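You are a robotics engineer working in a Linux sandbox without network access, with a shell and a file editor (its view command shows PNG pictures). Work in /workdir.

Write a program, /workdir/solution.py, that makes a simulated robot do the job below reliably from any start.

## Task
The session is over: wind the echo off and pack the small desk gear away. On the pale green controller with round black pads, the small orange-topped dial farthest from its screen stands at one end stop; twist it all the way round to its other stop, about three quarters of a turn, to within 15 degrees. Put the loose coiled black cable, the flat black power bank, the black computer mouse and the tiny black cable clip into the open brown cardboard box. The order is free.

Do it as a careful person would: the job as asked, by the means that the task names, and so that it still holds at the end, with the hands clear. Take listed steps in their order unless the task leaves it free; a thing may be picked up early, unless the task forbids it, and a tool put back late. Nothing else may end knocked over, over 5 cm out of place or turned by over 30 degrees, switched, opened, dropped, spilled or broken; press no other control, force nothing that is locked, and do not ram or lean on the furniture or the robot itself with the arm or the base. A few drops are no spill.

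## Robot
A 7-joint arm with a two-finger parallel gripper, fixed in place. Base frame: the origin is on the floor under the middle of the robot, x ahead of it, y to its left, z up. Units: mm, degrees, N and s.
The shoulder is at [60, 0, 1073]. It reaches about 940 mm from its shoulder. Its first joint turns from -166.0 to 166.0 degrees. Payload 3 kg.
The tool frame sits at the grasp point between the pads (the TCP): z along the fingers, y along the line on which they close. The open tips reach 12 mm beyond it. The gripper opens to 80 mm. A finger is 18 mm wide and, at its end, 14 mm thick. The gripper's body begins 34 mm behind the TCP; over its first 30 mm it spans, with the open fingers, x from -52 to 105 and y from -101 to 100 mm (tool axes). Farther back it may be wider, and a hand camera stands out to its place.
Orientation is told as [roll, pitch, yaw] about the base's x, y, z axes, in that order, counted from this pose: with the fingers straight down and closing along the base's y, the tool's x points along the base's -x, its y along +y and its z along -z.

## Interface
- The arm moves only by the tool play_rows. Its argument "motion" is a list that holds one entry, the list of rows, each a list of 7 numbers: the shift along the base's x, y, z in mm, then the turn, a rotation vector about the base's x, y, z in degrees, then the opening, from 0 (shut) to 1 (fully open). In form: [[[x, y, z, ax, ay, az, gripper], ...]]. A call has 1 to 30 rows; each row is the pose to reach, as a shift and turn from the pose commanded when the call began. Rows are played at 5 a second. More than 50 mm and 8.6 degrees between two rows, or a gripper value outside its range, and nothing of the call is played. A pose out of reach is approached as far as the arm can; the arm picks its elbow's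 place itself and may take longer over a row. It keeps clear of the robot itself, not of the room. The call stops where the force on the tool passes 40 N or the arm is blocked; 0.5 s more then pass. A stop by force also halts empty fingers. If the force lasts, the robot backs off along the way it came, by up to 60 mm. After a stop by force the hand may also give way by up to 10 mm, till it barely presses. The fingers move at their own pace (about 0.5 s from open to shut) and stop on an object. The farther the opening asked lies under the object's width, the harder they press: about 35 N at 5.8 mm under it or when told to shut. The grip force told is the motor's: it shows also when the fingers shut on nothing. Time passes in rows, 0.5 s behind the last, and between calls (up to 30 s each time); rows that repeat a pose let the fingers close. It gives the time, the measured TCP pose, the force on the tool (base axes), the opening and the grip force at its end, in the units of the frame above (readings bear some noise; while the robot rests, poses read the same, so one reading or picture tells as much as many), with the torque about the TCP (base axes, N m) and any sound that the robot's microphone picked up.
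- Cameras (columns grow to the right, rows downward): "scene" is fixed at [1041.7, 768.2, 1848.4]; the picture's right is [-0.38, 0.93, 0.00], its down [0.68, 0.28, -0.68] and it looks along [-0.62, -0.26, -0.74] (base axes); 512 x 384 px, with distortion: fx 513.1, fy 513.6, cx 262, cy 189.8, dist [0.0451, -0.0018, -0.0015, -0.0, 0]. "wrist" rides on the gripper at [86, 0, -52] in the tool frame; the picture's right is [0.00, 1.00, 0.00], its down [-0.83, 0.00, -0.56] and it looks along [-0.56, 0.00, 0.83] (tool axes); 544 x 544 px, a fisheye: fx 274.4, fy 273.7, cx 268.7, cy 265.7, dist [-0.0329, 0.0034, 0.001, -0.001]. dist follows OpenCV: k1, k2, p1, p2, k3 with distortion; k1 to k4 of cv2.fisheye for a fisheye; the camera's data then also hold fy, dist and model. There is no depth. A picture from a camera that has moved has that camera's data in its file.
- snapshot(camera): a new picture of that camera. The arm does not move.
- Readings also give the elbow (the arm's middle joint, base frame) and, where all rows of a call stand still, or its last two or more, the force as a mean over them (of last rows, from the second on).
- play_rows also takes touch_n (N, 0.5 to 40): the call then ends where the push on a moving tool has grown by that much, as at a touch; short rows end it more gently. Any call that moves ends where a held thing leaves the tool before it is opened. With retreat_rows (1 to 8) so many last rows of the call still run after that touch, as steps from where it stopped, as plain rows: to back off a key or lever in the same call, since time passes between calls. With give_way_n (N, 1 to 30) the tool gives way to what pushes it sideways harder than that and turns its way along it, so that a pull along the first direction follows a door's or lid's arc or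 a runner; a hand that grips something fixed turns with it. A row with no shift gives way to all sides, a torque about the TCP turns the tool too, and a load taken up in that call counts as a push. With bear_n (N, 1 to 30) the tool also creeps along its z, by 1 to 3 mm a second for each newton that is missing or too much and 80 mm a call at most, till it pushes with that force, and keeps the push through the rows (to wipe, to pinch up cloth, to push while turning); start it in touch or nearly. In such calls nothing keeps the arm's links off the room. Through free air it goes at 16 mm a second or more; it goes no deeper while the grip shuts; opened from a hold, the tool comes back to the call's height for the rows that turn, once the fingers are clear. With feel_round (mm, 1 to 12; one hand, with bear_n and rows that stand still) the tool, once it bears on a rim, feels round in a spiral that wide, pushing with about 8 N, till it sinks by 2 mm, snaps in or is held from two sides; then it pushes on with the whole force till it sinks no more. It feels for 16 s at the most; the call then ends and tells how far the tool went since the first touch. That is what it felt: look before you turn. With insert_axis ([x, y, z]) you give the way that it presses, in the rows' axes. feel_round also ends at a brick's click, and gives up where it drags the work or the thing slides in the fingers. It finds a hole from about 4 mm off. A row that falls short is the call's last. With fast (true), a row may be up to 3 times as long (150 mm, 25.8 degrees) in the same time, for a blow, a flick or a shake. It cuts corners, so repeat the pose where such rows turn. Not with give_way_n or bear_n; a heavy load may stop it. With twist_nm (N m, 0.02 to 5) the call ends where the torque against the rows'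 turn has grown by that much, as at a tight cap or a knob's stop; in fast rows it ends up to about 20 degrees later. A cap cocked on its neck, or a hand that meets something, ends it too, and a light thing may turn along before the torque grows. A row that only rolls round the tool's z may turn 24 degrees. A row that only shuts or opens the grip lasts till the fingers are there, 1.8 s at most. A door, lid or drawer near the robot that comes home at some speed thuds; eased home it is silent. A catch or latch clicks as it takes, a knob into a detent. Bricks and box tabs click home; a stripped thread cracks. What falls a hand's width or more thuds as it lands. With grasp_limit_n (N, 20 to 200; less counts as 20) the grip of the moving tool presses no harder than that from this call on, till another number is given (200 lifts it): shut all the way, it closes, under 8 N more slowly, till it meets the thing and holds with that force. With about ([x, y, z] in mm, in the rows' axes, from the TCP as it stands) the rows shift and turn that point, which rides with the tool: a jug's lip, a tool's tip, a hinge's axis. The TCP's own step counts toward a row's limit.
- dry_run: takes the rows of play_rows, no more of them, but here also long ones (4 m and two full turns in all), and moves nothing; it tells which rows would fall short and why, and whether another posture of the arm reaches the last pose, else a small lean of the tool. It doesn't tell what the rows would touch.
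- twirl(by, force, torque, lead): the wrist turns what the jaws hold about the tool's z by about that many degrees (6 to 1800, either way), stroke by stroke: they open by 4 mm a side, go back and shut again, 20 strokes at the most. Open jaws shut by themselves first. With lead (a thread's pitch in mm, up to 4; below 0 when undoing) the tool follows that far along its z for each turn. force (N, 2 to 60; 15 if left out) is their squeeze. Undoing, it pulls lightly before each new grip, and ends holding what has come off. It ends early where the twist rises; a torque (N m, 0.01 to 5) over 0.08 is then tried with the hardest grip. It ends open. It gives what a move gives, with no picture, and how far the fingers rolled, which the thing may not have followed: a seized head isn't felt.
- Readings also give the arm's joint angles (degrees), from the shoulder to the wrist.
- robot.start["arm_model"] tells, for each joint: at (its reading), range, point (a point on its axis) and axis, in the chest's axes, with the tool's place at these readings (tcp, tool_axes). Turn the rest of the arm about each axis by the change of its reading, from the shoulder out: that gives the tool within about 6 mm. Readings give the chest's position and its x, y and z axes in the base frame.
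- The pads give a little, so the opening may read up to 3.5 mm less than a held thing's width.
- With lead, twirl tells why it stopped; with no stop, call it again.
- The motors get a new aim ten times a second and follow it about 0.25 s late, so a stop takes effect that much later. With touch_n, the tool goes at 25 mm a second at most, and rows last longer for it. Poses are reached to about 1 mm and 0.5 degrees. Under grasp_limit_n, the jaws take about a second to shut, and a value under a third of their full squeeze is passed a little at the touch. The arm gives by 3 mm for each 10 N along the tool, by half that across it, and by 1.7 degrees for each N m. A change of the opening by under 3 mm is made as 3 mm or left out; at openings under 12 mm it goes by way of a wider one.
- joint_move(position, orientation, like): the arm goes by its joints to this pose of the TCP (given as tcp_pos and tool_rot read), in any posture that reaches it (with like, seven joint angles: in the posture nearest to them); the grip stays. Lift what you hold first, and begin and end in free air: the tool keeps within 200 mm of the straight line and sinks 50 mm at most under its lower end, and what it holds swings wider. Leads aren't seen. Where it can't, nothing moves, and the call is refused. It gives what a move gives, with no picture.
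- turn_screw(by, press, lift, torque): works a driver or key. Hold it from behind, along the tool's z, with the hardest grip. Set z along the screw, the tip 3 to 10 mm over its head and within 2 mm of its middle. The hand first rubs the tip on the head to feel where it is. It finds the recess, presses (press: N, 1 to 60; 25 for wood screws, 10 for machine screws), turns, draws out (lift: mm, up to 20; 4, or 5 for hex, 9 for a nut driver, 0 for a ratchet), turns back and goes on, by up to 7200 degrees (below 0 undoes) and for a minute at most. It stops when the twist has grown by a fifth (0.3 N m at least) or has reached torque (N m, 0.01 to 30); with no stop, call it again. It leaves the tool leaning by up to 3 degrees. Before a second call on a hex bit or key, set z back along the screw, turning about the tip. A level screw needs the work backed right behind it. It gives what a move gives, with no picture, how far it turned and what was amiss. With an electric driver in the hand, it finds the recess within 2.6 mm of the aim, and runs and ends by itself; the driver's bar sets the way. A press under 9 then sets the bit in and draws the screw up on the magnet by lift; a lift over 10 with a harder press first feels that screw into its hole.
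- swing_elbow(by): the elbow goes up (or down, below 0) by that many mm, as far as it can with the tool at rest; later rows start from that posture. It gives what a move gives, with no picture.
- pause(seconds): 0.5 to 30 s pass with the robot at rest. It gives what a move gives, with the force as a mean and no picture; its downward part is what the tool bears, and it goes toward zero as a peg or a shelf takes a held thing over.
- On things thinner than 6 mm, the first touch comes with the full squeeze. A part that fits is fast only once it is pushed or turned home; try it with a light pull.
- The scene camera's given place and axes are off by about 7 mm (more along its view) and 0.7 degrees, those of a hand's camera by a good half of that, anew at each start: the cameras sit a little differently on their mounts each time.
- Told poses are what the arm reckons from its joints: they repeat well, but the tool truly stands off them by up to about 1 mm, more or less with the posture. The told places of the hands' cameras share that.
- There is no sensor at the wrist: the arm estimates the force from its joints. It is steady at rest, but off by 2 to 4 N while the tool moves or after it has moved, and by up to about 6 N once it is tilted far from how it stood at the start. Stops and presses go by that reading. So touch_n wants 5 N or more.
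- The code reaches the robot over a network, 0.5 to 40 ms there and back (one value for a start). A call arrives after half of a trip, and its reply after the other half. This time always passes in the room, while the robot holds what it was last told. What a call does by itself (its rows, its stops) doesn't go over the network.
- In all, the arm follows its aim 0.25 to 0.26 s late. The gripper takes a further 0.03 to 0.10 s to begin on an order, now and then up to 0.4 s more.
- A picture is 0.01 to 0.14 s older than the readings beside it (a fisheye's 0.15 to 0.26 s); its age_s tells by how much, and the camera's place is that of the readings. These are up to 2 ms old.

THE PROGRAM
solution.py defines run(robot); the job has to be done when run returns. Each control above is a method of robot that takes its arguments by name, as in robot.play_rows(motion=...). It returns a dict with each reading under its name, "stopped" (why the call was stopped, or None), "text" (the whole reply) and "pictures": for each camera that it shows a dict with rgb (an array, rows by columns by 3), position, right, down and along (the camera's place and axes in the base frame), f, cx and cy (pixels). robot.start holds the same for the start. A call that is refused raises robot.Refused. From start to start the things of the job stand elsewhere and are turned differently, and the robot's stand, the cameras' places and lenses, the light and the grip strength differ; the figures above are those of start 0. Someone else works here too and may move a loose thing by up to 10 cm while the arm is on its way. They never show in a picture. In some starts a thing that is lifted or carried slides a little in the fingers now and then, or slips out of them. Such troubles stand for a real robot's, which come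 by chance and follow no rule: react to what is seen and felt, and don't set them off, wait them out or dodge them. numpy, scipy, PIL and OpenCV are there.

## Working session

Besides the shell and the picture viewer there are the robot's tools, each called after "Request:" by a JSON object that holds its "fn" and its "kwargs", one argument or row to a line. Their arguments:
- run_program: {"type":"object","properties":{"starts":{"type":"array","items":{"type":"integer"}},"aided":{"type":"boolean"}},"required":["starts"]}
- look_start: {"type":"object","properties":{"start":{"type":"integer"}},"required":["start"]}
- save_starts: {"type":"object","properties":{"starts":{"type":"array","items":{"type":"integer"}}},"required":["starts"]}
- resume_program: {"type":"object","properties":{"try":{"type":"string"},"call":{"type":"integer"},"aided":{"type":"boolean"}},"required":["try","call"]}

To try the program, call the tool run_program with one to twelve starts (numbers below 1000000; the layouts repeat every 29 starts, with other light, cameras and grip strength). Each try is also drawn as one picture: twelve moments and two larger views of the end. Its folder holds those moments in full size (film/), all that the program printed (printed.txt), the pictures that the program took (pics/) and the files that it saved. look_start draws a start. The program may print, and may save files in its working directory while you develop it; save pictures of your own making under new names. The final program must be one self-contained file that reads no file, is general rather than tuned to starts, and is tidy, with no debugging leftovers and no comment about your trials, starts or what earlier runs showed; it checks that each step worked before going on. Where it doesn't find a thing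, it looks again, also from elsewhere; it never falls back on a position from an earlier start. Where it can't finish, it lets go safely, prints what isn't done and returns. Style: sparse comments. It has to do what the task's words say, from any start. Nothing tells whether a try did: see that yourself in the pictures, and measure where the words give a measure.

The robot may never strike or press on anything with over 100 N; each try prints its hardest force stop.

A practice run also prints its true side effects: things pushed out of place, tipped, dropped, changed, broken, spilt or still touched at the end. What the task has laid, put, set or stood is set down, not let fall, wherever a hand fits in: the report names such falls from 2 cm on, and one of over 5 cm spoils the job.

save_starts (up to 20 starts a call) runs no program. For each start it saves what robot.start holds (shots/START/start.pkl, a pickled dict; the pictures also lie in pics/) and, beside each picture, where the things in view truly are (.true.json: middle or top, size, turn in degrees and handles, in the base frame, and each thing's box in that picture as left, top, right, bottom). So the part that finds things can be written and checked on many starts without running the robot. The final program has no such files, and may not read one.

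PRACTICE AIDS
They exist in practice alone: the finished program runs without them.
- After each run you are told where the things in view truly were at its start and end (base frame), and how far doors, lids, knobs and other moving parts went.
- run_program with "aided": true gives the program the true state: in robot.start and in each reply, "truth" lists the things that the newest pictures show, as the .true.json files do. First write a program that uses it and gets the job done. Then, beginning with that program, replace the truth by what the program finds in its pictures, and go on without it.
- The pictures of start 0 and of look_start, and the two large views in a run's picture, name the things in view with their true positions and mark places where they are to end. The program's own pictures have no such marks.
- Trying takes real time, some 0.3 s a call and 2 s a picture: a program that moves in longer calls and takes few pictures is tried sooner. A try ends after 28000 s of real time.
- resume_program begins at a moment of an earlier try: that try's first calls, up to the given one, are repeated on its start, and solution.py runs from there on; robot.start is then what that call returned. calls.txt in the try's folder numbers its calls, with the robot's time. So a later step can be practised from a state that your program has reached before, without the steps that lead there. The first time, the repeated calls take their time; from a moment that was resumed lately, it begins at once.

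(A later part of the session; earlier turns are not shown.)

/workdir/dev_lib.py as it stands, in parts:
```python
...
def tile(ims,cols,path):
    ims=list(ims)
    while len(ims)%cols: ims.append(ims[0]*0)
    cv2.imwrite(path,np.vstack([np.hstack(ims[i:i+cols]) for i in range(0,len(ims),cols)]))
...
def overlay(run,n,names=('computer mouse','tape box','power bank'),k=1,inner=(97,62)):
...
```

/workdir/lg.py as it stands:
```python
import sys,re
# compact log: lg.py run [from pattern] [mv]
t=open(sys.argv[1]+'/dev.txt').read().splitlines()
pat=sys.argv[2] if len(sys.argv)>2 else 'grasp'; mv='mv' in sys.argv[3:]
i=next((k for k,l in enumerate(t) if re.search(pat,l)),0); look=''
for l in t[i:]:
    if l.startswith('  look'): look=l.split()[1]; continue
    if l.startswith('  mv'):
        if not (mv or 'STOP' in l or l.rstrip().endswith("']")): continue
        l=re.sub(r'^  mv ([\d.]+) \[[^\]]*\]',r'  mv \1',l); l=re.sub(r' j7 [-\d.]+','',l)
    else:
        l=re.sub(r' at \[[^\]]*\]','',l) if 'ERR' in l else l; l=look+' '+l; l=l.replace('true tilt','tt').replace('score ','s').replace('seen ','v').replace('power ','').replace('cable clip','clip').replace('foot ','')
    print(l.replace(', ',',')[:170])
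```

Request:
{"fn": "run_program", "kwargs": {
  "starts": [0,22,4],
  "aided": true
}}

```text
start 0: the program ran to its end; ended at 297 s after 138 calls; force stops 0; side effects: none; picture: runs/009_start0/film.png
truly, at the start (base frame, mm): pad controller echo dial middle [550.0, 326.0, 768.0], turned to 270.0 degrees (shut 0.0, open 270.0); coiled cable middle [282.0, 629.0, 747.0], turned 45.0 degrees; tape box middle [131.0, 555.0, 771.0], turned -45.0 degrees; power bank middle [216.0, 726.0, 753.0], turned -140.0 degrees; computer mouse middle [-16.0, 728.0, 761.0], turned -2.0 degrees; cable clip middle [191.0, 837.0, 751.0], turned 159.0 degrees; pad controller rec key middle [239.0, 399.0, 762.0], slid to -0.0 (shut 0.0, open 2.0); pad controller stop key middle [254.0, 377.0, 762.0], slid to -0.0 (shut 0.0, open 2.0); pad controller play key middle [269.0, 356.0, 762.0], slid to -0.0 (shut 0.0, open 2.0); pad controller pad one middle [295.0, 432.0, 762.0], slid to -0.0 (shut 0.0, open 2.0); pad controller undo key middle [284.0, 335.0, 762.0], slid to -0.0 (shut 0.0, open 2.0); pad controller pad two middle [324.0, 391.0, 762.0], slid to -0.0 (shut 0.0, open 2.0); pad controller save key middle [299.0, 313.0, 762.0], slid to -0.0 (shut 0.0, open 2.0); pad controller roll pad middle [318.0, 326.0, 762.0], slid to -0.0 (shut 0.0, open 2.0); pad controller pad six middle [347.0, 438.0, 762.0], slid to -0.0 (shut 0.0, open 2.0); computer mouse scroll wheel middle [-18.0, 756.0, 767.0], turned to -0.0 degrees (shut 0.0, open 360.0)
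truly, at the end (base frame, mm): pad controller echo dial middle [550.0, 326.0, 768.0], turned to 0.0 degrees (shut 0.0, open 270.0); coiled cable middle [146.0, 538.0, 751.0], turned -14.0 degrees; tape box middle [131.0, 555.0, 771.0], turned -45.0 degrees; power bank middle [157.0, 542.0, 783.0], turned -2.0 degrees; computer mouse middle [88.0, 601.0, 765.0], turned -42.0 degrees; cable clip middle [107.0, 524.0, 769.0], turned 118.0 degrees; computer mouse scroll wheel middle [104.0, 623.0, 771.0], turned to -0.0 degrees (shut 0.0, open 360.0); pad controller rec key middle [239.0, 398.0, 762.0], slid to -0.0 (shut 0.0, open 2.0); pad controller stop key middle [254.0, 377.0, 762.0], slid to -0.0 (shut 0.0, open 2.0); pad controller pad one middle [295.0, 432.0, 762.0], slid to -0.0 (shut 0.0, open 2.0); pad controller play key middle [269.0, 356.0, 762.0], slid to -0.0 (shut 0.0, open 2.0); pad controller pad two middle [324.0, 391.0, 762.0], slid to -0.0 (shut 0.0, open 2.0); pad controller pad six middle [347.0, 438.0, 762.0], slid to -0.0 (shut 0.0, open 2.0); pad controller undo key middle [284.0, 335.0, 762.0], slid to -0.0 (shut 0.0, open 2.0); pad controller pad eleven middle [371.0, 485.0, 762.0], slid to -0.0 (shut 0.0, open 2.0); pad controller save key middle [299.0, 313.0, 762.0], slid to -0.0 (shut 0.0, open 2.0)
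truly, parts that move: pad controller echo dial turns from 0 (shut) to 270 (open) degrees: 270 at the start, -0 to 270 on the way, 0 at the end; pad controller rec key slides from 0 (shut) to 2 (open) mm: -0 at the start, -0 to -0 on the way, -0 at the end; pad controller stop key slides from 0 (shut) to 2 (open) mm: -0 at the start, -0 to -0 on the way, -0 at the end; pad controller play key slides from 0 (shut) to 2 (open) mm: -0 at the start, -0 to -0 on the way, -0 at the end; pad controller pad one slides from 0 (shut) to 2 (open) mm: -0 at the start, -0 to -0 on the way, -0 at the end; pad controller undo key slides from 0 (shut) to 2 (open) mm: -0 at the start, -0 to -0 on the way, -0 at the end; pad controller pad two slides from 0 (shut) to 2 (open) mm: -0 at the start, -0 to -0 on the way, -0 at the end; pad controller save key slides from 0 (shut) to 2 (open) mm: -0 at the start, -0 to -0 on the way, -0 at the end
the power bank slipped out of the fingers

start 22: the program ran to its end; ended at 260 s after 120 calls; force stops 0; side effects: none; picture: runs/009_start22/film.png
truly, at the start (base frame, mm): pad controller echo dial middle [586.0, 290.0, 768.0], turned to 270.0 degrees (shut 0.0, open 270.0); coiled cable middle [318.0, 594.0, 747.0], turned 45.0 degrees; tape box middle [166.0, 520.0, 771.0], turned -45.0 degrees; power bank middle [269.0, 676.0, 753.0], turned -28.0 degrees; computer mouse middle [94.0, 715.0, 761.0], turned -135.0 degrees; cable clip middle [0.0, 693.0, 751.0], turned 144.0 degrees; pad controller pad seven middle [412.0, 361.0, 762.0], slid to -0.0 (shut 0.0, open 2.0); pad controller pad three middle [388.0, 314.0, 762.0], slid to -0.0 (shut 0.0, open 2.0); pad controller pad two middle [360.0, 355.0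, 762.0], slid to -0.0 (shut 0.0, open 2.0); pad controller pad eight middle [440.0, 320.0, 762.0], slid to -0.0 (shut 0.0, open 2.0); pad controller pad six middle [383.0, 402.0, 762.0], slid to -0.0 (shut 0.0, open 2.0); pad controller roll pad middle [354.0, 290.0, 762.0], slid to -0.0 (shut 0.0, open 2.0); pad controller pad thirteen middle [464.0, 367.0, 762.0], slid to -0.0 (shut 0.0, open 2.0); pad controller pad four middle [417.0, 273.0, 762.0], slid to -0.0 (shut 0.0, open 2.0); pad controller pad twelve middle [435.0, 408.0, 762.0], slid to -0.0 (shut 0.0, open 2.0); pad controller pad one middle [331.0, 396.0, 762.0], slid to -0.0 (shut 0.0, open 2.0)
truly, at the end (base frame, mm): pad controller echo dial middle [586.0, 291.0, 768.0], turned to 0.0 degrees (shut 0.0, open 270.0); coiled cable middle [142.0, 540.0, 751.0], turned -84.0 degrees; tape box middle [167.0, 519.0, 771.0], turned -45.0 degrees; power bank middle [146.0, 540.0, 771.0], turned 45.0 degrees; computer mouse middle [213.0, 471.0, 765.0], turned 135.0 degrees; cable clip middle [166.0, 576.0, 769.0], turned 45.0 degrees; computer mouse scroll wheel middle [196.0, 450.0, 771.0], turned to -0.0 degrees (shut 0.0, open 360.0); pad controller pad one middle [331.0, 396.0, 762.0], slid to -0.0 (shut 0.0, open 2.0); pad controller rec key middle [275.0, 363.0, 762.0], slid to -0.0 (shut 0.0, open 2.0); pad controller stop key middle [289.0, 342.0, 762.0], slid to -0.0 (shut 0.0, open 2.0); pad controller pad eleven middle [406.0, 449.0, 762.0], slid to -0.0 (shut 0.0, open 2.0); pad controller pad six middle [383.0, 402.0, 762.0], slid to -0.0 (shut 0.0, open 2.0); pad controller pad two middle [359.0, 355.0, 762.0], slid to -0.0 (shut 0.0, open 2.0); pad controller play key middle [304.0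, 321.0, 762.0], slid to -0.0 (shut 0.0, open 2.0); pad controller pad twelve middle [435.0, 408.0, 762.0], slid to -0.0 (shut 0.0, open 2.0); pad controller undo key middle [319.0, 299.0, 762.0], slid to -0.0 (shut 0.0, open 2.0)
truly, parts that move: pad controller echo dial turns from 0 (shut) to 270 (open) degrees: 270 at the start, -0 to 270 on the way, 0 at the end; pad controller pad seven slides from 0 (shut) to 2 (open) mm: -0 at the start, -0 to -0 on the way, -0 at the end; pad controller pad three slides from 0 (shut) to 2 (open) mm: -0 at the start, -0 to -0 on the way, -0 at the end; pad controller pad two slides from 0 (shut) to 2 (open) mm: -0 at the start, -0 to -0 on the way, -0 at the end; pad controller pad eight slides from 0 (shut) to 2 (open) mm: -0 at the start, -0 to -0 on the way, -0 at the end; pad controller pad six slides from 0 (shut) to 2 (open) mm: -0 at the start, -0 to -0 on the way, -0 at the end; pad controller roll pad slides from 0 (shut) to 2 (open) mm: -0 at the start, -0 to -0 on the way, -0 at the end; pad controller pad thirteen slides from 0 (shut) to 2 (open) mm: -0 at the start, -0 to -0 on the way, -0 at the end

start 4: the program ran to its end; ended at 281 s after 132 calls; force stops 0; side effects: none; picture: runs/009_start4/film.png
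truly, at the start (base frame, mm): pad controller echo dial middle [619.0, -159.0, 768.0], turned to 270.0 degrees (shut 0.0, open 270.0); coiled cable middle [645.0, 245.0, 747.0], turned 0.0 degrees; tape box middle [485.0, 300.0, 771.0], turned -90.0 degrees; power bank middle [633.0, 374.0, 753.0], turned 100.0 degrees; computer mouse middle [505.0, 549.0, 761.0], turned 146.0 degrees; cable clip middle [755.0, 530.0, 751.0], turned -69.0 degrees; pad controller pad two middle [505.0, 47.0, 762.0], slid to -0.0 (shut 0.0, open 2.0); pad controller pad seven middle [546.0, 14.0, 762.0], slid to -0.0 (shut 0.0, open 2.0); pad controller pad six middle [555.0, 64.0, 762.0], slid to -0.0 (shut 0.0, open 2.0); pad controller pad three middle [497.0, -2.0, 762.0], slid to -0.0 (shut 0.0, open 2.0); pad controller pad one middle [514.0, 96.0, 762.0], slid to -0.0 (shut 0.0, open 2.0); pad controller roll pad middle [455.0, 5.0, 762.0], slid to -0.0 (shut 0.0, open 2.0); pad controller play key middle [442.0, 61.0, 762.0], slid to -0.0 (shut 0.0, open 2.0); pad controller undo key middle [437.0, 36.0, 762.0], slid to -0.0 (shut 0.0, open 2.0); pad controller pad twelve middle [596.0, 31.0, 762.0], slid to -0.0 (shut 0.0, open 2.0); pad controller pad eight middle [538.0, -35.0, 762.0], slid to -0.0 (shut 0.0, open 2.0)
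truly, at the end (base frame, mm): pad controller echo dial middle [619.0, -159.0, 768.0], turned to -0.0 degrees (shut 0.0, open 270.0); coiled cable middle [484.0, 329.0, 751.0], turned -126.0 degrees; tape box middle [485.0, 298.0, 771.0], turned -90.0 degrees; power bank middle [485.0, 328.0, 771.0], turned 0.0 degrees; computer mouse middle [483.0, 232.0, 765.0], turned 91.0 degrees; cable clip middle [526.0, 292.0, 755.0], turned -86.0 degrees; computer mouse scroll wheel middle [456.0, 229.0, 771.0], turned to 0.0 degrees (shut 0.0, open 360.0); pad controller rec key middle [451.0, 112.0, 762.0], slid to -0.0 (shut 0.0, open 2.0); pad controller stop key middle [446.0, 87.0, 762.0], slid to -0.0 (shut 0.0, open 2.0); pad controller pad one middle [514.0, 96.0, 762.0], slid to -0.0 (shut 0.0, open 2.0); pad controller play key middle [442.0, 61.0, 762.0], slid to -0.0 (shut 0.0, open 2.0); pad controller pad two middle [505.0, 47.0, 762.0], slid to -0.0 (shut 0.0, open 2.0); pad controller pad six middle [555.0, 64.0, 762.0], slid to -0.0 (shut 0.0, open 2.0); pad controller undo key middle [437.0, 36.0, 762.0], slid to -0.0 (shut 0.0, open 2.0); pad controller pad eleven middle [605.0, 80.0, 762.0], slid to -0.0 (shut 0.0, open 2.0); pad controller save key middle [433.0, 10.0, 762.0], slid to -0.0 (shut 0.0, open 2.0)
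truly, parts that move: pad controller echo dial turns from 0 (shut) to 270 (open) degrees: 270 at the start, -0 to 270 on the way, -0 at the end; pad controller pad two slides from 0 (shut) to 2 (open) mm: -0 at the start, -0 to -0 on the way, -0 at the end; pad controller pad seven slides from 0 (shut) to 2 (open) mm: -0 at the start, -0 to -0 on the way, -0 at the end; pad controller pad six slides from 0 (shut) to 2 (open) mm: -0 at the start, -0 to -0 on the way, -0 at the end; pad controller pad three slides from 0 (shut) to 2 (open) mm: -0 at the start, -0 to -0 on the way, -0 at the end; pad controller pad one slides from 0 (shut) to 2 (open) mm: -0 at the start, -0 to -0 on the way, -0 at the end; pad controller roll pad slides from 0 (shut) to 2 (open) mm: -0 at the start, -0 to -0 on the way, -0 at the end; pad controller play key slides from 0 (shut) to 2 (open) mm: -0 at the start, -0 to -0 on the way, -0 at the end
```

```bash
cd /workdir && python lg.py runs/009_start0 'grasp' | cut -c1-150; grep -n "STOP" runs/009_start0/dev.txt | cut -c1-400 | tail -8
```

```text
8 dial [550.7 326.4 776. ] 224.0 0.44 [550.7 325.8 776. ]
9 search box yaw -225.2 tilt 0.0 s0.93 v1.00 ERR [0.0,-0.8,-0.0] -0.2 tt 0 [740.0,802.0]
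11 search mouse yaw -2.1 tilt 0.0 s0.93 v3.00 ERR [0.3,1.3,0.5] -0.1 tt 0 [740.0,783.0]
11 search bank yaw 39.2 tilt 0.0 s0.95 v3.00 ERR [1.1,-0.5,-0.0] -0.8 tt 0 [740.0,766.0]
11 search cable yaw 44.7 tilt 0.0 s0.80 v3.00 ERR [1.3,0.4,-0.0] -0.3 tt 0 [740.0,754.0]
11 search clip yaw -202.6 tilt 0.0 s0.95 v3.00 ERR [1.0,0.9,0.5] -1.6 tt 0 [740.0,763.0]
11 grasp mouse [-15.9 723.3 760.7] 88 0 80 0.0
12 follow mouse yaw -1.6 tilt 0.0 s0.85 v1.00 ERR [0.1,0.7,0.5] 0.4 tt 0 [740.0,783.0]
12 grasp mouse [-16.  722.7 760.7] 88 0 80 0.2
13 follow mouse yaw -0.5 tilt 0.0 s0.70 v1.00 ERR [-0.5,1.4,0.5] 1.5 tt 0 [740.0,783.0]
14 held mouse yaw 3.5 tilt 4.5 s0.43 v0.66 ERR [-1.5,1.5,-1.2] 5.5 tt 0 [831.0,874.0]
14    in hand [-0.9  1.2  5.1]
14 spot mouse [106.6 569.1 769.6] 46 0 3.5 12 [4. 4. 0. 9.]
15 held mouse yaw -35.8 tilt 7.0 s0.47 v0.66 ERR [-1.2,3.2,-1.2] 7.2 tt 3 [827.0,876.0]
15    in hand [-0.6  2.2  4.8]
15 follow box yaw -225.1 tilt 0.0 s0.64 v0.68 ERR [0.9,1.6,0.0] -0.1 tt 0 [740.0,802.0]
15 search box yaw -225.1 tilt 0.0 s0.64 v0.68 ERR [0.9,1.6,0.0] -0.1 tt 0 [740.0,802.0]
15 spot mouse [106.1 569.9 770.3] 44 0 3.5 11 [6. 6. 0. 9.]
15    down,fall 3.4
16 follow box yaw -225.1 tilt 0.0 s0.62 v0.98 ERR [-0.4,0.2,-0.0] -0.1 tt 0 [740.0,802.0]
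16 search box yaw -225.1 tilt 0.0 s0.62 v0.98 ERR [-0.4,0.2,-0.0] -0.1 tt 0 [740.0,802.0]
16 follow cable yaw 45.0 tilt 0.0 s0.75 v0.99 ERR [1.7,0.8,0.0] -0.0 tt 0 [740.0,754.0]
16 follow bank yaw 39.4 tilt 0.0 s0.98 v0.92 ERR [0.9,0.4,-0.0] -0.6 tt 0 [740.0,766.0]
16 follow mouse yaw -45.7 tilt 0.0 s0.75 v1.00 ERR [1.5,2.1,1.5] -0.7 tt 0 [744.0,787.0]
16 grasp cable [243.8 633.2 757.7] -125 5 28 9.6
17 follow box yaw -225.2 tilt 0.0 s0.52 v0.82 ERR [-0.9,-0.0,-0.0] -0.2 tt 0 [740.0,802.0]
17 search box yaw -225.2 tilt 0.0 s0.50 v0.82 ERR [-1.0,-0.4,-0.0] -0.2 tt 0 [740.0,802.0]
17 follow cable yaw 44.2 tilt 0.0 s0.63 v1.00 ERR [1.3,1.4,0.0] -0.8 tt 0 [740.0,754.0]
17 search cable yaw 44.2 tilt 0.0 s0.63 v1.00 ERR [1.3,1.4,0.0] -0.8 tt 0 [740.0,754.0]
17 follow bank yaw 39.3 tilt 0.0 s0.91 v1.00 ERR [0.2,-0.2,-0.0] -0.7 tt 0 [740.0,766.0]
17 grasp cable [244.3 634.3 755.7] -126 0 28 15.7
18 follow cable yaw 44.3 tilt 0.0 s0.48 v0.91 ERR [1.9,0.8,0.0] -0.7 tt 0 [740.0,754.0]
18 search cable yaw 44.3 tilt 0.0 s0.48 v0.91 ERR [1.9,0.8,0.0] -0.7 tt 0 [740.0,754.0]
19 held cable yaw 46.3 tilt 4.5 s0.49 v0.76 ERR [1.8,-0.5,-1.8] 0.3 tt 0 [837.0,851.0]
19    in hand [ 8.5 32.4 11.4]
19 follow box yaw -225.1 tilt 0.0 s0.48 v0.51 ERR [-0.5,-0.8,-0.0] -0.1 tt 0 [740.0,802.0]
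19 search box None
19 spot cable [130.5 573.5 769.9] -186 0 7.5 13 [ 7.5  7.5  0.  11. ]
20 held cable yaw -13.2 tilt 3.0 s0.50 v0.71 ERR [0.3,-0.5,-0.5] 0.8 tt 0 [836.0,850.0]
20    in hand [ 8.4 32.1 10.7]
20 follow box yaw -225.4 tilt 0.0 s0.67 v0.63 ERR [0.8,-0.6,-0.0] -0.4 tt 0 [740.0,802.0]
20 search box yaw -225.4 tilt 0.0 s0.67 v0.63 ERR [0.8,-0.6,-0.0] -0.4 tt 0 [740.0,802.0]
20 spot cable [131.3 572.4 770.2] -186 0 8.5 13 [ 8.5  8.5  0.  11. ]
20    down,fall 8.4
21 follow box yaw -225.1 tilt 0.0 s0.57 v1.00 ERR [0.1,0.0,-0.0] -0.1 tt 0 [740.0,802.0]
21 search box yaw -225.1 tilt 0.0 s0.57 v1.00 ERR [0.1,0.0,-0.0] -0.1 tt 0 [740.0,802.0]
21 follow bank yaw 39.7 tilt 0.0 s0.93 v1.00 ERR [1.3,-0.3,-0.0] -0.3 tt 0 [740.0,766.0]
21 follow mouse yaw -42.3 tilt 0.0 s0.79 v0.93 ERR [0.3,1.5,0.5] -0.3 tt 0 [744.0,787.0]
21 follow cable yaw -13.9 tilt 0.0 s0.67 v0.96 ERR [1.6,-0.2,1.0] 0.1 tt 0 [744.0,758.0]
21 search cable yaw -13.9 tilt 0.0 s0.67 v0.96 ERR [1.6,-0.2,0.0] 0.1 tt 0 [744.0,758.0]
21 grasp bank [217.1 725.5 760.7] -231 0 68 0.0
22 follow bank yaw 39.3 tilt 0.0 s0.85 v1.00 ERR [1.3,-0.9,-0.0] -0.7 tt 0 [740.0,766.0]
22 follow clip yaw -201.5 tilt 0.0 s0.97 v1.00 ERR [0.3,1.2,0.5] -0.5 tt 0 [740.0,763.0]
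22 grasp bank [217.3 725.1 760.7] -231 0 68 0.1
23 follow bank yaw 39.4 tilt 0.0 s0.87 v1.00 ERR [0.5,-0.2,-0.0] -0.6 tt 0 [740.0,766.0]
24 held bank yaw 39.0 tilt 0.1 s0.74 v0.73 ERR [0.7,0.6,0.7] 0.0 tt 1 [830.0,857.0]
24    in hand [-1.5 -0.6  7.8]
24 spot bank [153.  533.7 778.8] -225 0 0.0 22 [23. 15.  7.  9.]
  mv 205.0 [182.7,629.8,852.6] [-0.3,0.0,131.9] w 0.0 27.2 F [-0.9,-0.6,1.0]  STOP stopped in row 5: the held thing left the tool; the commanded pose 
25 TROUBLE the bank slipped out of the fingers
27 search box yaw -225.2 tilt 0.0 s0.88 v1.00 ERR [0.9,-0.6,-0.0] -0.2 tt 0 [740.0,802.0]
29 search bank yaw 33.6 tilt 0.0 s0.55 v2.94 ERR [9.7,5.8,-12.0] -1.4 tt 90 [740.0,790.0]
29 search clip yaw -202.9 tilt 0.0 s0.96 v2.78 ERR [1.2,0.6,0.5] -1.9 tt 0 [740.0,763.0]
29 grasp bank [251.6 706.9 760.6] -237 8 68 11.6
30 follow bank yaw 33.5 tilt 0.0 s0.37 v1.00 ERR [6.7,5.8,-12.0] -1.5 tt 90 [740.0,790.0]
30 search bank yaw 33.5 tilt 90.0 s0.95 v1.00 ERR [0.2,1.0,-0.0] -1.5 tt 90 [740.0,790.0]
30 follow clip yaw -202.1 tilt 0.0 s0.98 v1.00 ERR [0.3,2.1,0.5] -1.1 tt 0 [740.0,763.0]
30 grasp bank [242.2 703.  760.7] -236 0 44 3.0
31 follow bank yaw 33.6 tilt 90.0 s0.92 v1.00 ERR [-0.0,0.9,-0.0] -1.4 tt 90 [740.0,790.0]
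32 held bank yaw 33.3 tilt 89.9 s0.97 v0.19 ERR [0.5,1.1,0.3] -40.7 tt 90 [832.0,882.0]
32    in hand [-0.  -0.4 -4.9]
32 spot bank [157.  542.8 776.1] -249 0 0.0 18 [18.   5.   5.8 10. ]
33 held bank yaw 19.2 tilt 95.1 s0.32 v0.43 ERR [1.5,-7.3,-0.7] -3.8 tt 90 [831.0,881.0]
33    in hand [-0.  -0.4 -4.9]
33 follow box yaw -225.1 tilt 0.0 s0.43 v0.67 ERR [-0.5,0.0,-0.0] -0.1 tt 0 [740.0,802.0]
33 search box None
33 spot bank [157.  542.8 776.1] -249 0 0.0 18 [18.   5.   5.8 10. ]
33    down,fall 2.2
34 follow box yaw -225.1 tilt 0.0 s0.56 v1.00 ERR [0.4,-0.2,-0.0] -0.1 tt 0 [740.0,802.0]
34 search box yaw -225.1 tilt 0.0 s0.56 v1.00 ERR [0.4,-0.2,-0.0] -0.1 tt 0 [740.0,802.0]
34 follow mouse yaw -43.6 tilt 0.0 s0.74 v0.75 ERR [1.1,1.5,0.5] -1.6 tt 0 [744.0,787.0]
34 follow cable yaw -10.4 tilt 0.0 s0.42 v0.54 ERR [2.4,0.7,1.0] 3.6 tt 0 [744.0,758.0]
34 search cable None
34 follow bank yaw 20.4 tilt 90.0 s0.62 v0.49 ERR [0.8,0.2,-2.0] 23.4 tt 90 [758.0,808.0]
34 search bank yaw 51.6 tilt 0.0 s0.30 v0.58 ERR [-88.9,28.6,-26.0] 54.6 tt 90 [758.0,808.0]
34 grasp clip [190.2 835.4 759.2] -113 28 42 15.0
35 follow clip yaw -201.0 tilt 0.0 s0.98 v1.00 ERR [0.2,0.1,0.5] 0.0 tt 0 [740.0,763.0]
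35 grasp clip [189.2 834.9 759.2] -111 28 42 15.6
36 follow clip yaw -200.2 tilt 0.0 s0.97 v1.00 ERR [-0.1,-0.1,0.5] 0.8 tt 0 [740.0,763.0]
37    in hand [-2.9  0.2 11.7]
37 spot clip [113.  527.7 775.7] -144 0 0.0 9 [ 1.  1.  0. 16.]
38    in hand [-2.9  0.2 11.7]
38 follow box yaw -225.0 tilt 0.0 s0.52 v0.94 ERR [0.7,0.2,0.0] 0.0 tt 0 [740.0,802.0]
38 search box yaw -225.0 tilt 0.0 s0.52 v0.94 ERR [0.7,0.2,0.0] 0.0 tt 0 [740.0,802.0]
38 spot clip [113.  527.7 775.7] -144 0 0.0 9 [ 1.  1.  0. 16.]
  mv 288.2 [113.1,528.5,782.5] [0.1,-0.1,-144.2] w 20.9 35.0 F [-1.3,0.7,1.7] {'touch_n': 7} STOP stopped in row 16: the force on the tool changed by 
38    down,fall 6.8
39 follow box yaw -225.1 tilt 0.0 s0.60 v1.00 ERR [0.4,0.4,-0.0] -0.1 tt 0 [740.0,802.0]
39 search box yaw -225.1 tilt 0.0 s0.60 v1.00 ERR [0.4,0.4,-0.0] -0.1 tt 0 [740.0,802.0]
39 follow mouse yaw -41.9 tilt 0.0 s0.70 v0.83 ERR [-0.0,1.0,0.5] 0.1 tt 0 [744.0,787.0]
39 follow cable yaw -16.9 tilt 0.0 s0.39 v0.44 ERR [2.0,-1.5,1.0] -2.9 tt 0 [744.0,758.0]
39 search cable None
39 follow bank yaw 21.5 tilt 90.0 s0.80 v0.50 ERR [0.4,-0.1,-2.0] 23.5 tt 90 [758.0,808.0]
39 search bank None
39 follow clip yaw -234.1 tilt 28.1 s0.00 v0.00 ERR [5.9,3.3,-1.9] 7.9 tt 0 [758.0,781.0]
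39 search clip yaw -218.0 tilt 135.0 s0.29 v0.93 ERR [-12.1,-15.9,-18.5] 24.0 tt 0 [758.0,781.0]
40 follow box yaw -225.1 tilt 0.0 s0.60 v1.00 ERR [0.4,0.2,-0.0] -0.1 tt 0 [740.0,802.0]
40 search box yaw -225.1 tilt 0.0 s0.60 v1.00 ERR [0.4,0.2,-0.0] -0.1 tt 0 [740.0,802.0]
40 follow mouse yaw -41.4 tilt 0.0 s0.68 v0.81 ERR [-0.2,0.6,0.5] 0.6 tt 0 [744.0,787.0]
40 search mouse yaw -39.4 tilt 180.0 s0.39 v0.80 ERR [7.2,3.9,1.2] 2.6 tt 0 [744.0,787.0]
40 follow cable yaw -16.7 tilt 0.0 s0.37 v0.46 ERR [2.1,-2.3,1.0] -2.7 tt 0 [744.0,758.0]
40 search cable None
40 follow bank yaw 21.7 tilt 90.0 s0.73 v0.50 ERR [0.4,-0.0,-2.0] 23.7 tt 90 [758.0,808.0]
40 search bank None
40 follow clip yaw -234.2 tilt 28.1 s0.00 v0.00 ERR [5.9,3.2,-1.9] 7.8 tt 0 [758.0,781.0]
40 search clip None
151:  mv 205.0 [148.0, 538.7, 852.0] [182.7, 629.8, 852.6] [-0.3, 0.0, 131.9] w 0.0 27.2 F [-0.9, -0.6, 1.0] j7 -45.8  STOP stopped in row 5: the held thing left the tool; the commanded pose is now the measured one 
228:  mv 288.2 [113.0, 527.7, 779.7] [113.1, 528.5, 782.5] [0.1, -0.1, -144.2] w 20.9 35.0 F [-1.3, 0.7, 1.7] j7 -109.3 {'touch_n': 7} STOP stopped in row 16: the force on the tool changed by as much as was asked; the commanded pose now lies on the row's line, as far along as the tool got 
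```

View /workdir/runs/009_start0/film.png

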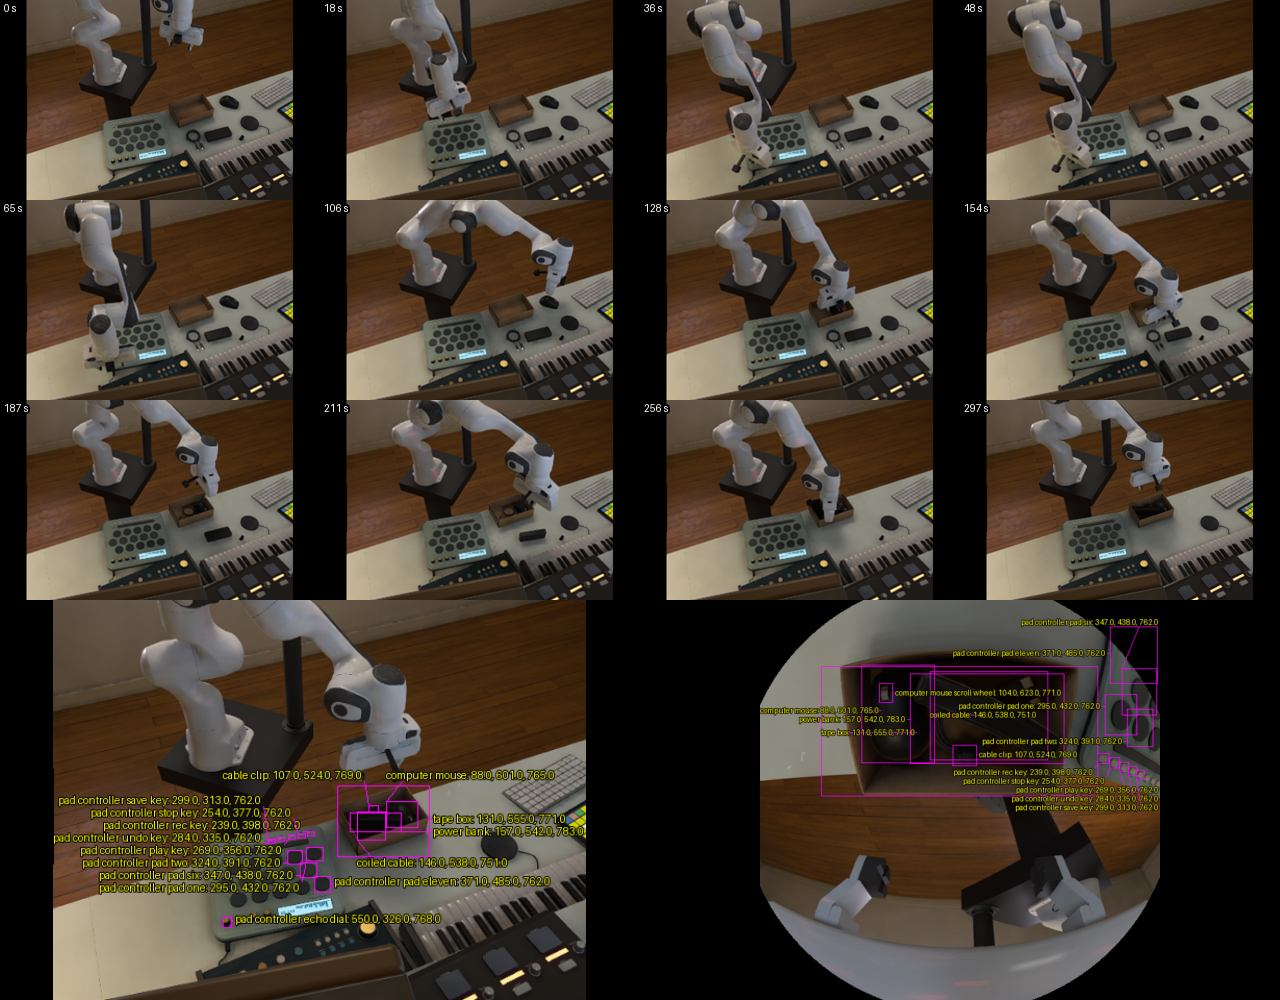

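```bash
cd /workdir && for s in 22 4; do echo == $s; python lg.py runs/009_start$s 'grasp' | grep -v "box yaw\|search\|in hand" | cut -c1-130; done; cat > /tmp/o.py <<'E'
from dev_lib import *
tile([overlay('runs/009_start0',n,('computer mouse',)) for n in (13,14,15)]+[overlay('runs/009_start0',n,('power bank',)) for n in (24,32,33)],3,'v/z.png')
E
PYTHONPATH=. python /tmp/o.py
```

```text
== 22
8 dial [585.5 291.5 776. ] 228.0 0.53 [585.4 289.8 776. ]
11 grasp mouse [ 89.6 720.5 760.6] -225 6 80 6.0
12 follow mouse yaw -136.6 tilt 0.0 s0.88 v1.00 ERR [0.1,0.7,0.5] -1.6 tt 0 [740.0,783.0]
12 follow clip yaw -215.5 tilt 0.0 s0.96 v1.00 ERR [-0.4,1.0,0.5] 0.5 tt 0 [740.0,763.0]
12 grasp mouse [ 89.5 720.5 760.6] -227 6 80 6.3
13 follow mouse yaw -136.9 tilt 0.0 s0.78 v1.00 ERR [0.4,0.5,0.5] -1.9 tt 0 [740.0,783.0]
14 held mouse yaw -139.3 tilt 3.5 s0.63 v0.72 ERR [0.7,0.5,0.2] -3.3 tt 0 [831.0,874.0]
14 spot mouse [190.3 504.  770.1] 54 0 4.5 11 [ 6.  6.  0. 10.]
15 held mouse yaw -219.0 tilt 8.8 s0.46 v0.70 ERR [0.5,0.3,0.5] -4.0 tt 6 [825.0,878.0]
15 spot mouse [190.2 504.2 769.8] 55 0 3.5 10 [ 5.  5.  0. 11.]
15    down,fall 3.9
16 follow cable yaw 44.7 tilt 0.0 s0.77 v0.98 ERR [1.0,-0.6,0.0] -0.3 tt 0 [740.0,754.0]
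16 follow bank yaw -207.8 tilt 0.0 s0.98 v1.00 ERR [1.1,0.1,-0.0] 0.2 tt 0 [740.0,766.0]
16 follow mouse yaw -213.8 tilt 0.0 s0.74 v1.00 ERR [-0.3,0.6,2.5] 0.2 tt 0 [744.0,787.0]
16 grasp cable [299.  609.4 755.7] -170 0 28 12.2
17 follow cable yaw 44.4 tilt 0.0 s0.68 v1.00 ERR [-0.1,0.3,0.0] -0.6 tt 0 [740.0,754.0]
17 follow bank yaw -208.1 tilt 0.0 s0.96 v1.00 ERR [0.1,0.6,-0.0] -0.1 tt 0 [740.0,766.0]
17 grasp cable [298.6 610.4 755.7] -171 0 28 12.4
18 follow cable yaw 44.2 tilt 0.0 s0.48 v0.93 ERR [-0.4,0.1,-0.0] -0.8 tt 0 [740.0,754.0]
19 held cable yaw 45.3 tilt 1.0 s0.45 v0.49 ERR [-0.3,-0.9,1.8] 0.3 tt 0 [836.0,851.0]
19 spot cable [168.3 547.4 770.1] 66 0 11.5 15 [11.5 11.5  0.  14. ]
20 held cable yaw -78.9 tilt 1.4 s0.44 v0.70 ERR [0.5,1.4,-0.1] 0.1 tt 0 [836.0,851.0]
20 spot cable [167.  546.5 770.4] 66 0 10.5 13 [10.5 10.5  0.  13. ]
20    down,fall 10.7
21 follow bank yaw -207.9 tilt 0.0 s0.99 v1.00 ERR [1.1,0.1,-0.0] 0.1 tt 0 [740.0,766.0]
21 follow mouse yaw -223.1 tilt 0.0 s0.79 v0.98 ERR [0.4,0.9,0.5] -0.1 tt 0 [744.0,787.0]
21 follow cable yaw -84.3 tilt 0.0 s0.66 v1.00 ERR [0.1,-0.5,0.0] -0.3 tt 0 [744.0,758.0]
21 grasp bank [269.3 676.  760.7] 62 0 68 0.0
22 follow bank yaw -208.0 tilt 0.0 s0.88 v1.00 ERR [0.5,1.2,-0.0] -0.0 tt 0 [740.0,766.0]
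22 grasp bank [269.5 677.2 760.7] 62 0 68 0.2
23 follow bank yaw -208.0 tilt 0.0 s0.79 v1.00 ERR [-0.5,0.4,-0.0] 0.0 tt 0 [740.0,766.0]
24 held bank yaw -208.0 tilt 0.3 s0.57 v0.71 ERR [0.6,0.3,0.1] 0.0 tt 0 [831.0,857.0]
24 spot bank [145.4 541.6 777.8] -225 0 0.0 24 [24. 17.  7.  9.]
25 held bank yaw -136.1 tilt 0.4 s0.60 v0.68 ERR [-0.6,1.5,-0.4] -0.1 tt 0 [831.0,858.0]
25 spot bank [144.8 541.  778. ] -225 0 0.0 24 [24. 17.  7.  9.]
25    down,fall 0.8
26 follow mouse yaw -225.2 tilt 0.0 s0.81 v0.80 ERR [-0.5,0.1,0.5] -0.2 tt 0 [744.0,787.0]
26 follow cable yaw -85.5 tilt 0.0 s0.52 v0.25 ERR [0.1,-0.1,0.0] -1.5 tt 0 [744.0,758.0]
26 follow bank yaw -137.5 tilt 0.0 s0.66 v0.51 ERR [-1.1,-0.8,-1.0] -2.5 tt 0 [758.0,784.0]
26 grasp clip [-6.000e-01  6.950e+02  7.577e+02] -219 0 34 0.0
27 follow clip yaw -216.3 tilt 0.0 s0.96 v1.00 ERR [-0.3,0.7,0.5] -0.3 tt 0 [740.0,763.0]
27 grasp clip [ -1.1 694.3 757.7] -216 0 34 0.7
28 follow clip yaw -215.8 tilt 0.0 s0.92 v1.00 ERR [-0.4,0.5,0.5] 0.2 tt 0 [740.0,763.0]
29 spot clip [167.7 577.5 771.6] 45 0 0.5 13 [ 4.  4.  0. 10.]
30 spot clip [167.7 577.5 771.6] 45 0 0.5 12 [ 4.  4.  0. 10.]
  mv 251.4 [168.0,578.2,783.1] [0.0,0.0,44.7] w 12.9 42.4 F [0.3,0.6,1.4] {'touch_n': 7} STOP stopped in row 16: the force on the 
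30    down,fall 12.0
31 follow mouse yaw -225.9 tilt 0.0 s0.76 v0.78 ERR [0.1,-0.1,0.5] -0.9 tt 0 [744.0,787.0]
31 follow cable yaw -85.3 tilt 0.0 s0.51 v0.17 ERR [1.1,0.1,0.0] -1.3 tt 0 [744.0,758.0]
31 follow bank yaw -138.3 tilt 0.0 s0.48 v0.48 ERR [-2.9,2.2,-1.0] -3.3 tt 0 [758.0,784.0]
31 follow clip yaw 44.7 tilt 0.2 s0.88 v0.57 ERR [1.2,3.7,-4.5] -0.3 tt 0 [758.0,781.0]
32 follow mouse yaw -225.6 tilt 0.0 s0.77 v0.77 ERR [-0.0,0.2,0.5] -0.6 tt 0 [744.0,787.0]
32 follow cable yaw -83.0 tilt 0.0 s0.61 v0.17 ERR [-0.6,0.6,0.0] 1.0 tt 0 [744.0,758.0]
32 follow bank yaw -138.4 tilt 0.0 s0.50 v0.46 ERR [-2.3,1.1,-1.0] -3.4 tt 0 [758.0,784.0]
32 follow clip yaw 45.1 tilt 0.2 s0.88 v0.60 ERR [1.1,3.6,-4.5] 0.1 tt 0 [758.0,781.0]
== 4
8 dial [ 619.9 -158.8  776. ] 226.0 0.53 [ 619.6 -158.9  776. ]
11 grasp mouse [509.  554.4 760.7] 55 0 80 0.0
12 follow mouse yaw -215.5 tilt 0.0 s0.87 v1.00 ERR [0.9,0.1,0.5] -1.5 tt 0 [740.0,783.0]
12 grasp mouse [509.4 554.  760.7] 55 0 80 0.2
13 follow mouse yaw -203.7 tilt 0.0 s0.02 v1.00 ERR [-13.8,53.3,0.5] 11.3 tt 0 [740.0,783.0]
13 grasp mouse [509.4 554.  760.7] 55 0 80 0.0
14 follow mouse yaw -198.9 tilt 0.0 s0.02 v1.00 ERR [-12.6,55.1,0.5] 16.1 tt 0 [740.0,783.0]
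14 grasp mouse [517.5 500.  760.7] -126 0 80 6.7
15 follow mouse yaw -214.2 tilt 0.0 s0.85 v1.00 ERR [0.9,-0.1,0.5] 0.8 tt 0 [740.0,783.0]
15 follow bank yaw -260.1 tilt 0.0 s0.98 v0.97 ERR [0.8,-0.7,-0.0] -0.1 tt 0 [740.0,766.0]
15 grasp mouse [517.2 499.9 760.7] -124 0 80 2.1
16 follow mouse yaw -213.4 tilt 0.0 s0.73 v1.00 ERR [1.2,-0.8,0.5] 1.6 tt 0 [740.0,783.0]
17 held mouse yaw -211.1 tilt 4.1 s0.40 v0.64 ERR [2.2,-0.2,2.2] 3.9 tt 0 [832.0,874.0]
17 spot mouse [488.9 272.5 770.5] -176 0 7.5 17 [7.5 7.5 0.  8. ]
18 held mouse yaw -258.1 tilt 2.0 s0.48 v0.65 ERR [0.3,-2.2,1.8] 8.9 tt 0 [832.0,875.0]
18 spot mouse [490.7 272.1 770.4] -181 0 6.5 16 [6.5 6.5 0.  8. ]
18    down,fall 6.7
19 follow mouse yaw 88.0 tilt 0.0 s0.75 v1.00 ERR [1.7,0.7,1.5] 0.0 tt 0 [744.0,787.0]
19 grasp cable [642.6 269.9 755.7] -215 0 28 0.2
20 follow cable yaw -0.3 tilt 0.0 s0.69 v1.00 ERR [0.4,0.4,-0.0] -0.3 tt 0 [740.0,754.0]
20 follow bank yaw -260.2 tilt 0.0 s0.98 v0.86 ERR [0.8,0.6,-0.0] -0.2 tt 0 [740.0,766.0]
20 grasp cable [643.  270.4 755.7] -215 0 28 0.3
21 follow cable yaw -0.4 tilt 0.0 s0.51 v0.89 ERR [-0.4,0.8,-0.0] -0.4 tt 0 [740.0,754.0]
22 held cable yaw -0.1 tilt 1.1 s0.49 v0.60 ERR [-0.1,0.7,0.1] 0.9 tt 0 [836.0,850.0]
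22 spot cable [507.4 319.6 770.3] 21 0 10.5 14 [10.5 10.5  0.  13. ]
23 held cable yaw -125.0 tilt 1.1 s0.41 v0.62 ERR [1.2,0.7,0.1] 0.0 tt 0 [836.0,851.0]
23 spot cable [506.5 318.9 770. ] 21 0 10.5 13 [10.5 10.5  0.  13. ]
23    down,fall 10.6
24 follow bank yaw -260.2 tilt 0.0 s0.98 v0.78 ERR [-0.0,0.7,-0.0] -0.2 tt 0 [740.0,766.0]
24 follow mouse yaw -267.0 tilt 0.0 s0.80 v1.00 ERR [1.3,0.3,0.5] -0.0 tt 0 [744.0,787.0]
24 follow cable yaw -126.2 tilt 0.0 s0.69 v1.00 ERR [0.3,-0.5,0.0] -0.2 tt 0 [744.0,758.0]
24 grasp bank [633.  374.  760.7] -170 0 68 0.7
25 follow bank yaw -260.1 tilt 0.0 s0.98 v0.83 ERR [-1.6,0.0,-0.0] -0.1 tt 0 [740.0,766.0]
25 grasp bank [631.4 374.  760.7] -170 0 68 1.0
26 follow bank yaw -260.1 tilt 0.0 s0.92 v0.74 ERR [-3.1,-0.3,-0.0] -0.1 tt 0 [740.0,766.0]
27 held bank yaw -261.2 tilt 0.4 s0.55 v0.73 ERR [0.4,1.7,0.7] -1.2 tt 0 [831.0,857.0]
27 spot bank [490.4 331.4 780.9] 90 0 3.5 24 [24.  16.   6.7  8. ]
28 held bank yaw -0.2 tilt 0.2 s0.62 v0.70 ERR [0.6,0.9,-0.3] -0.2 tt 0 [831.0,858.0]
28 spot bank [485.3 330.4 777.7] 90 0 0.0 22 [23. 16.  6.  8.]
  mv 234.6 [484.5,330.6,779.0] [0.0,0.2,90.0] w 50.0 30.7 F [0.4,-0.7,0.0] {'touch_n': 7} STOP stopped in row 12: the force on the
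28    down,fall 1.3
29 follow mouse yaw -269.4 tilt 0.0 s0.81 v0.78 ERR [-0.1,0.3,0.5] -0.4 tt 0 [744.0,787.0]
29 follow cable yaw -122.5 tilt 0.0 s0.62 v0.23 ERR [2.6,-0.6,0.0] 3.5 tt 0 [744.0,758.0]
29 follow bank yaw -2.6 tilt 0.0 s0.59 v0.52 ERR [-1.3,0.9,-1.0] -2.6 tt 0 [758.0,784.0]
29 grasp clip [752.8 527.5 764.2] -170 36 42 66.6
30 follow clip yaw -69.1 tilt 0.0 s0.98 v1.00 ERR [-0.6,-0.0,0.5] -0.1 tt 0 [740.0,763.0]
30 grasp clip [751.3 528.  764.2] -173 36 42 55.5
31 follow clip yaw -69.9 tilt 0.0 s0.97 v1.00 ERR [-0.6,0.1,0.5] -0.9 tt 0 [740.0,763.0]
32 spot clip [531.2 292.7 770.2] -180 0 4.5 12 [ 4.5  4.5  0.  14. ]
33 spot clip [531.2 292.7 770.2] -180 0 4.5 12 [ 4.5  4.5  0.  14. ]
  mv 271.9 [531.4,293.7,772.9] [0.0,0.2,179.7] w 20.7 30.8 F [0.3,-1.3,2.8] {'touch_n': 7} STOP stopped in row 3: the force on the
33    down,fall 7.2
34 follow mouse yaw -269.7 tilt 0.0 s0.80 v0.77 ERR [-0.4,-0.4,0.5] -0.7 tt 0 [744.0,787.0]
34 follow cable yaw -114.0 tilt 0.0 s0.44 v0.20 ERR [3.4,-7.8,0.0] 12.0 tt 0 [744.0,758.0]
34 follow bank yaw -0.5 tilt 0.0 s0.62 v0.50 ERR [-0.9,1.1,-1.0] -0.5 tt 0 [758.0,784.0]
34 follow clip yaw -44.9 tilt 36.2 s0.44 v0.92 ERR [-2.2,-2.1,-2.2] 41.1 tt 0 [744.0,767.0]
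35 follow mouse yaw -269.6 tilt 0.0 s0.75 v0.78 ERR [-0.8,-0.2,0.5] -0.6 tt 0 [744.0,787.0]
35 follow cable yaw -132.7 tilt 0.0 s0.42 v0.28 ERR [2.3,-1.6,0.0] -6.7 tt 0 [744.0,758.0]
35 follow bank yaw -0.4 tilt 0.0 s0.64 v0.48 ERR [-0.9,1.5,-1.0] -0.4 tt 0 [758.0,784.0]
35 follow clip yaw -38.9 tilt 36.2 s0.39 v0.90 ERR [-2.8,-2.1,-2.2] 47.1 tt 0 [744.0,767.0]Traceback (most recent call last):
  File "/tmp/o.py", line 1, in <module>
    from dev_lib import *
  File "/workdir/dev_lib.py", line 2, in <module>
    exec(''.join(open(f).read() for f in sorted(glob.glob('/workdir/src/*.py'))))
    ~~~~^^^^^^^^^^^^^^^^^^^^^^^^^^^^^^^^^^^^^^^^^^^^^^^^^^^^^^^^^^^^^^^^^^^^^^^^^
  File "<string>", line 4, in <module>
ModuleNotFoundError: No module named 'cv2'
```

View /workdir/v/z.png

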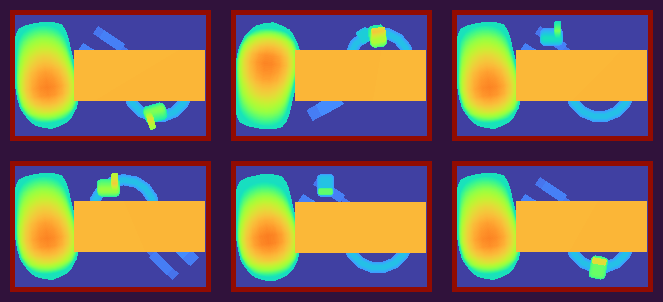

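```bash
cd /workdir && cat > o.py <<'E'
from dev_lib import *
tile([overlay('runs/009_start0',n,('computer mouse',))[100:] for n in (13,14,15)]+[overlay('runs/009_start4',n,('computer mouse',))[100:] for n in (16,17,18)],3,'v/z.png')
E
python o.py
```

```text
(no output)
```

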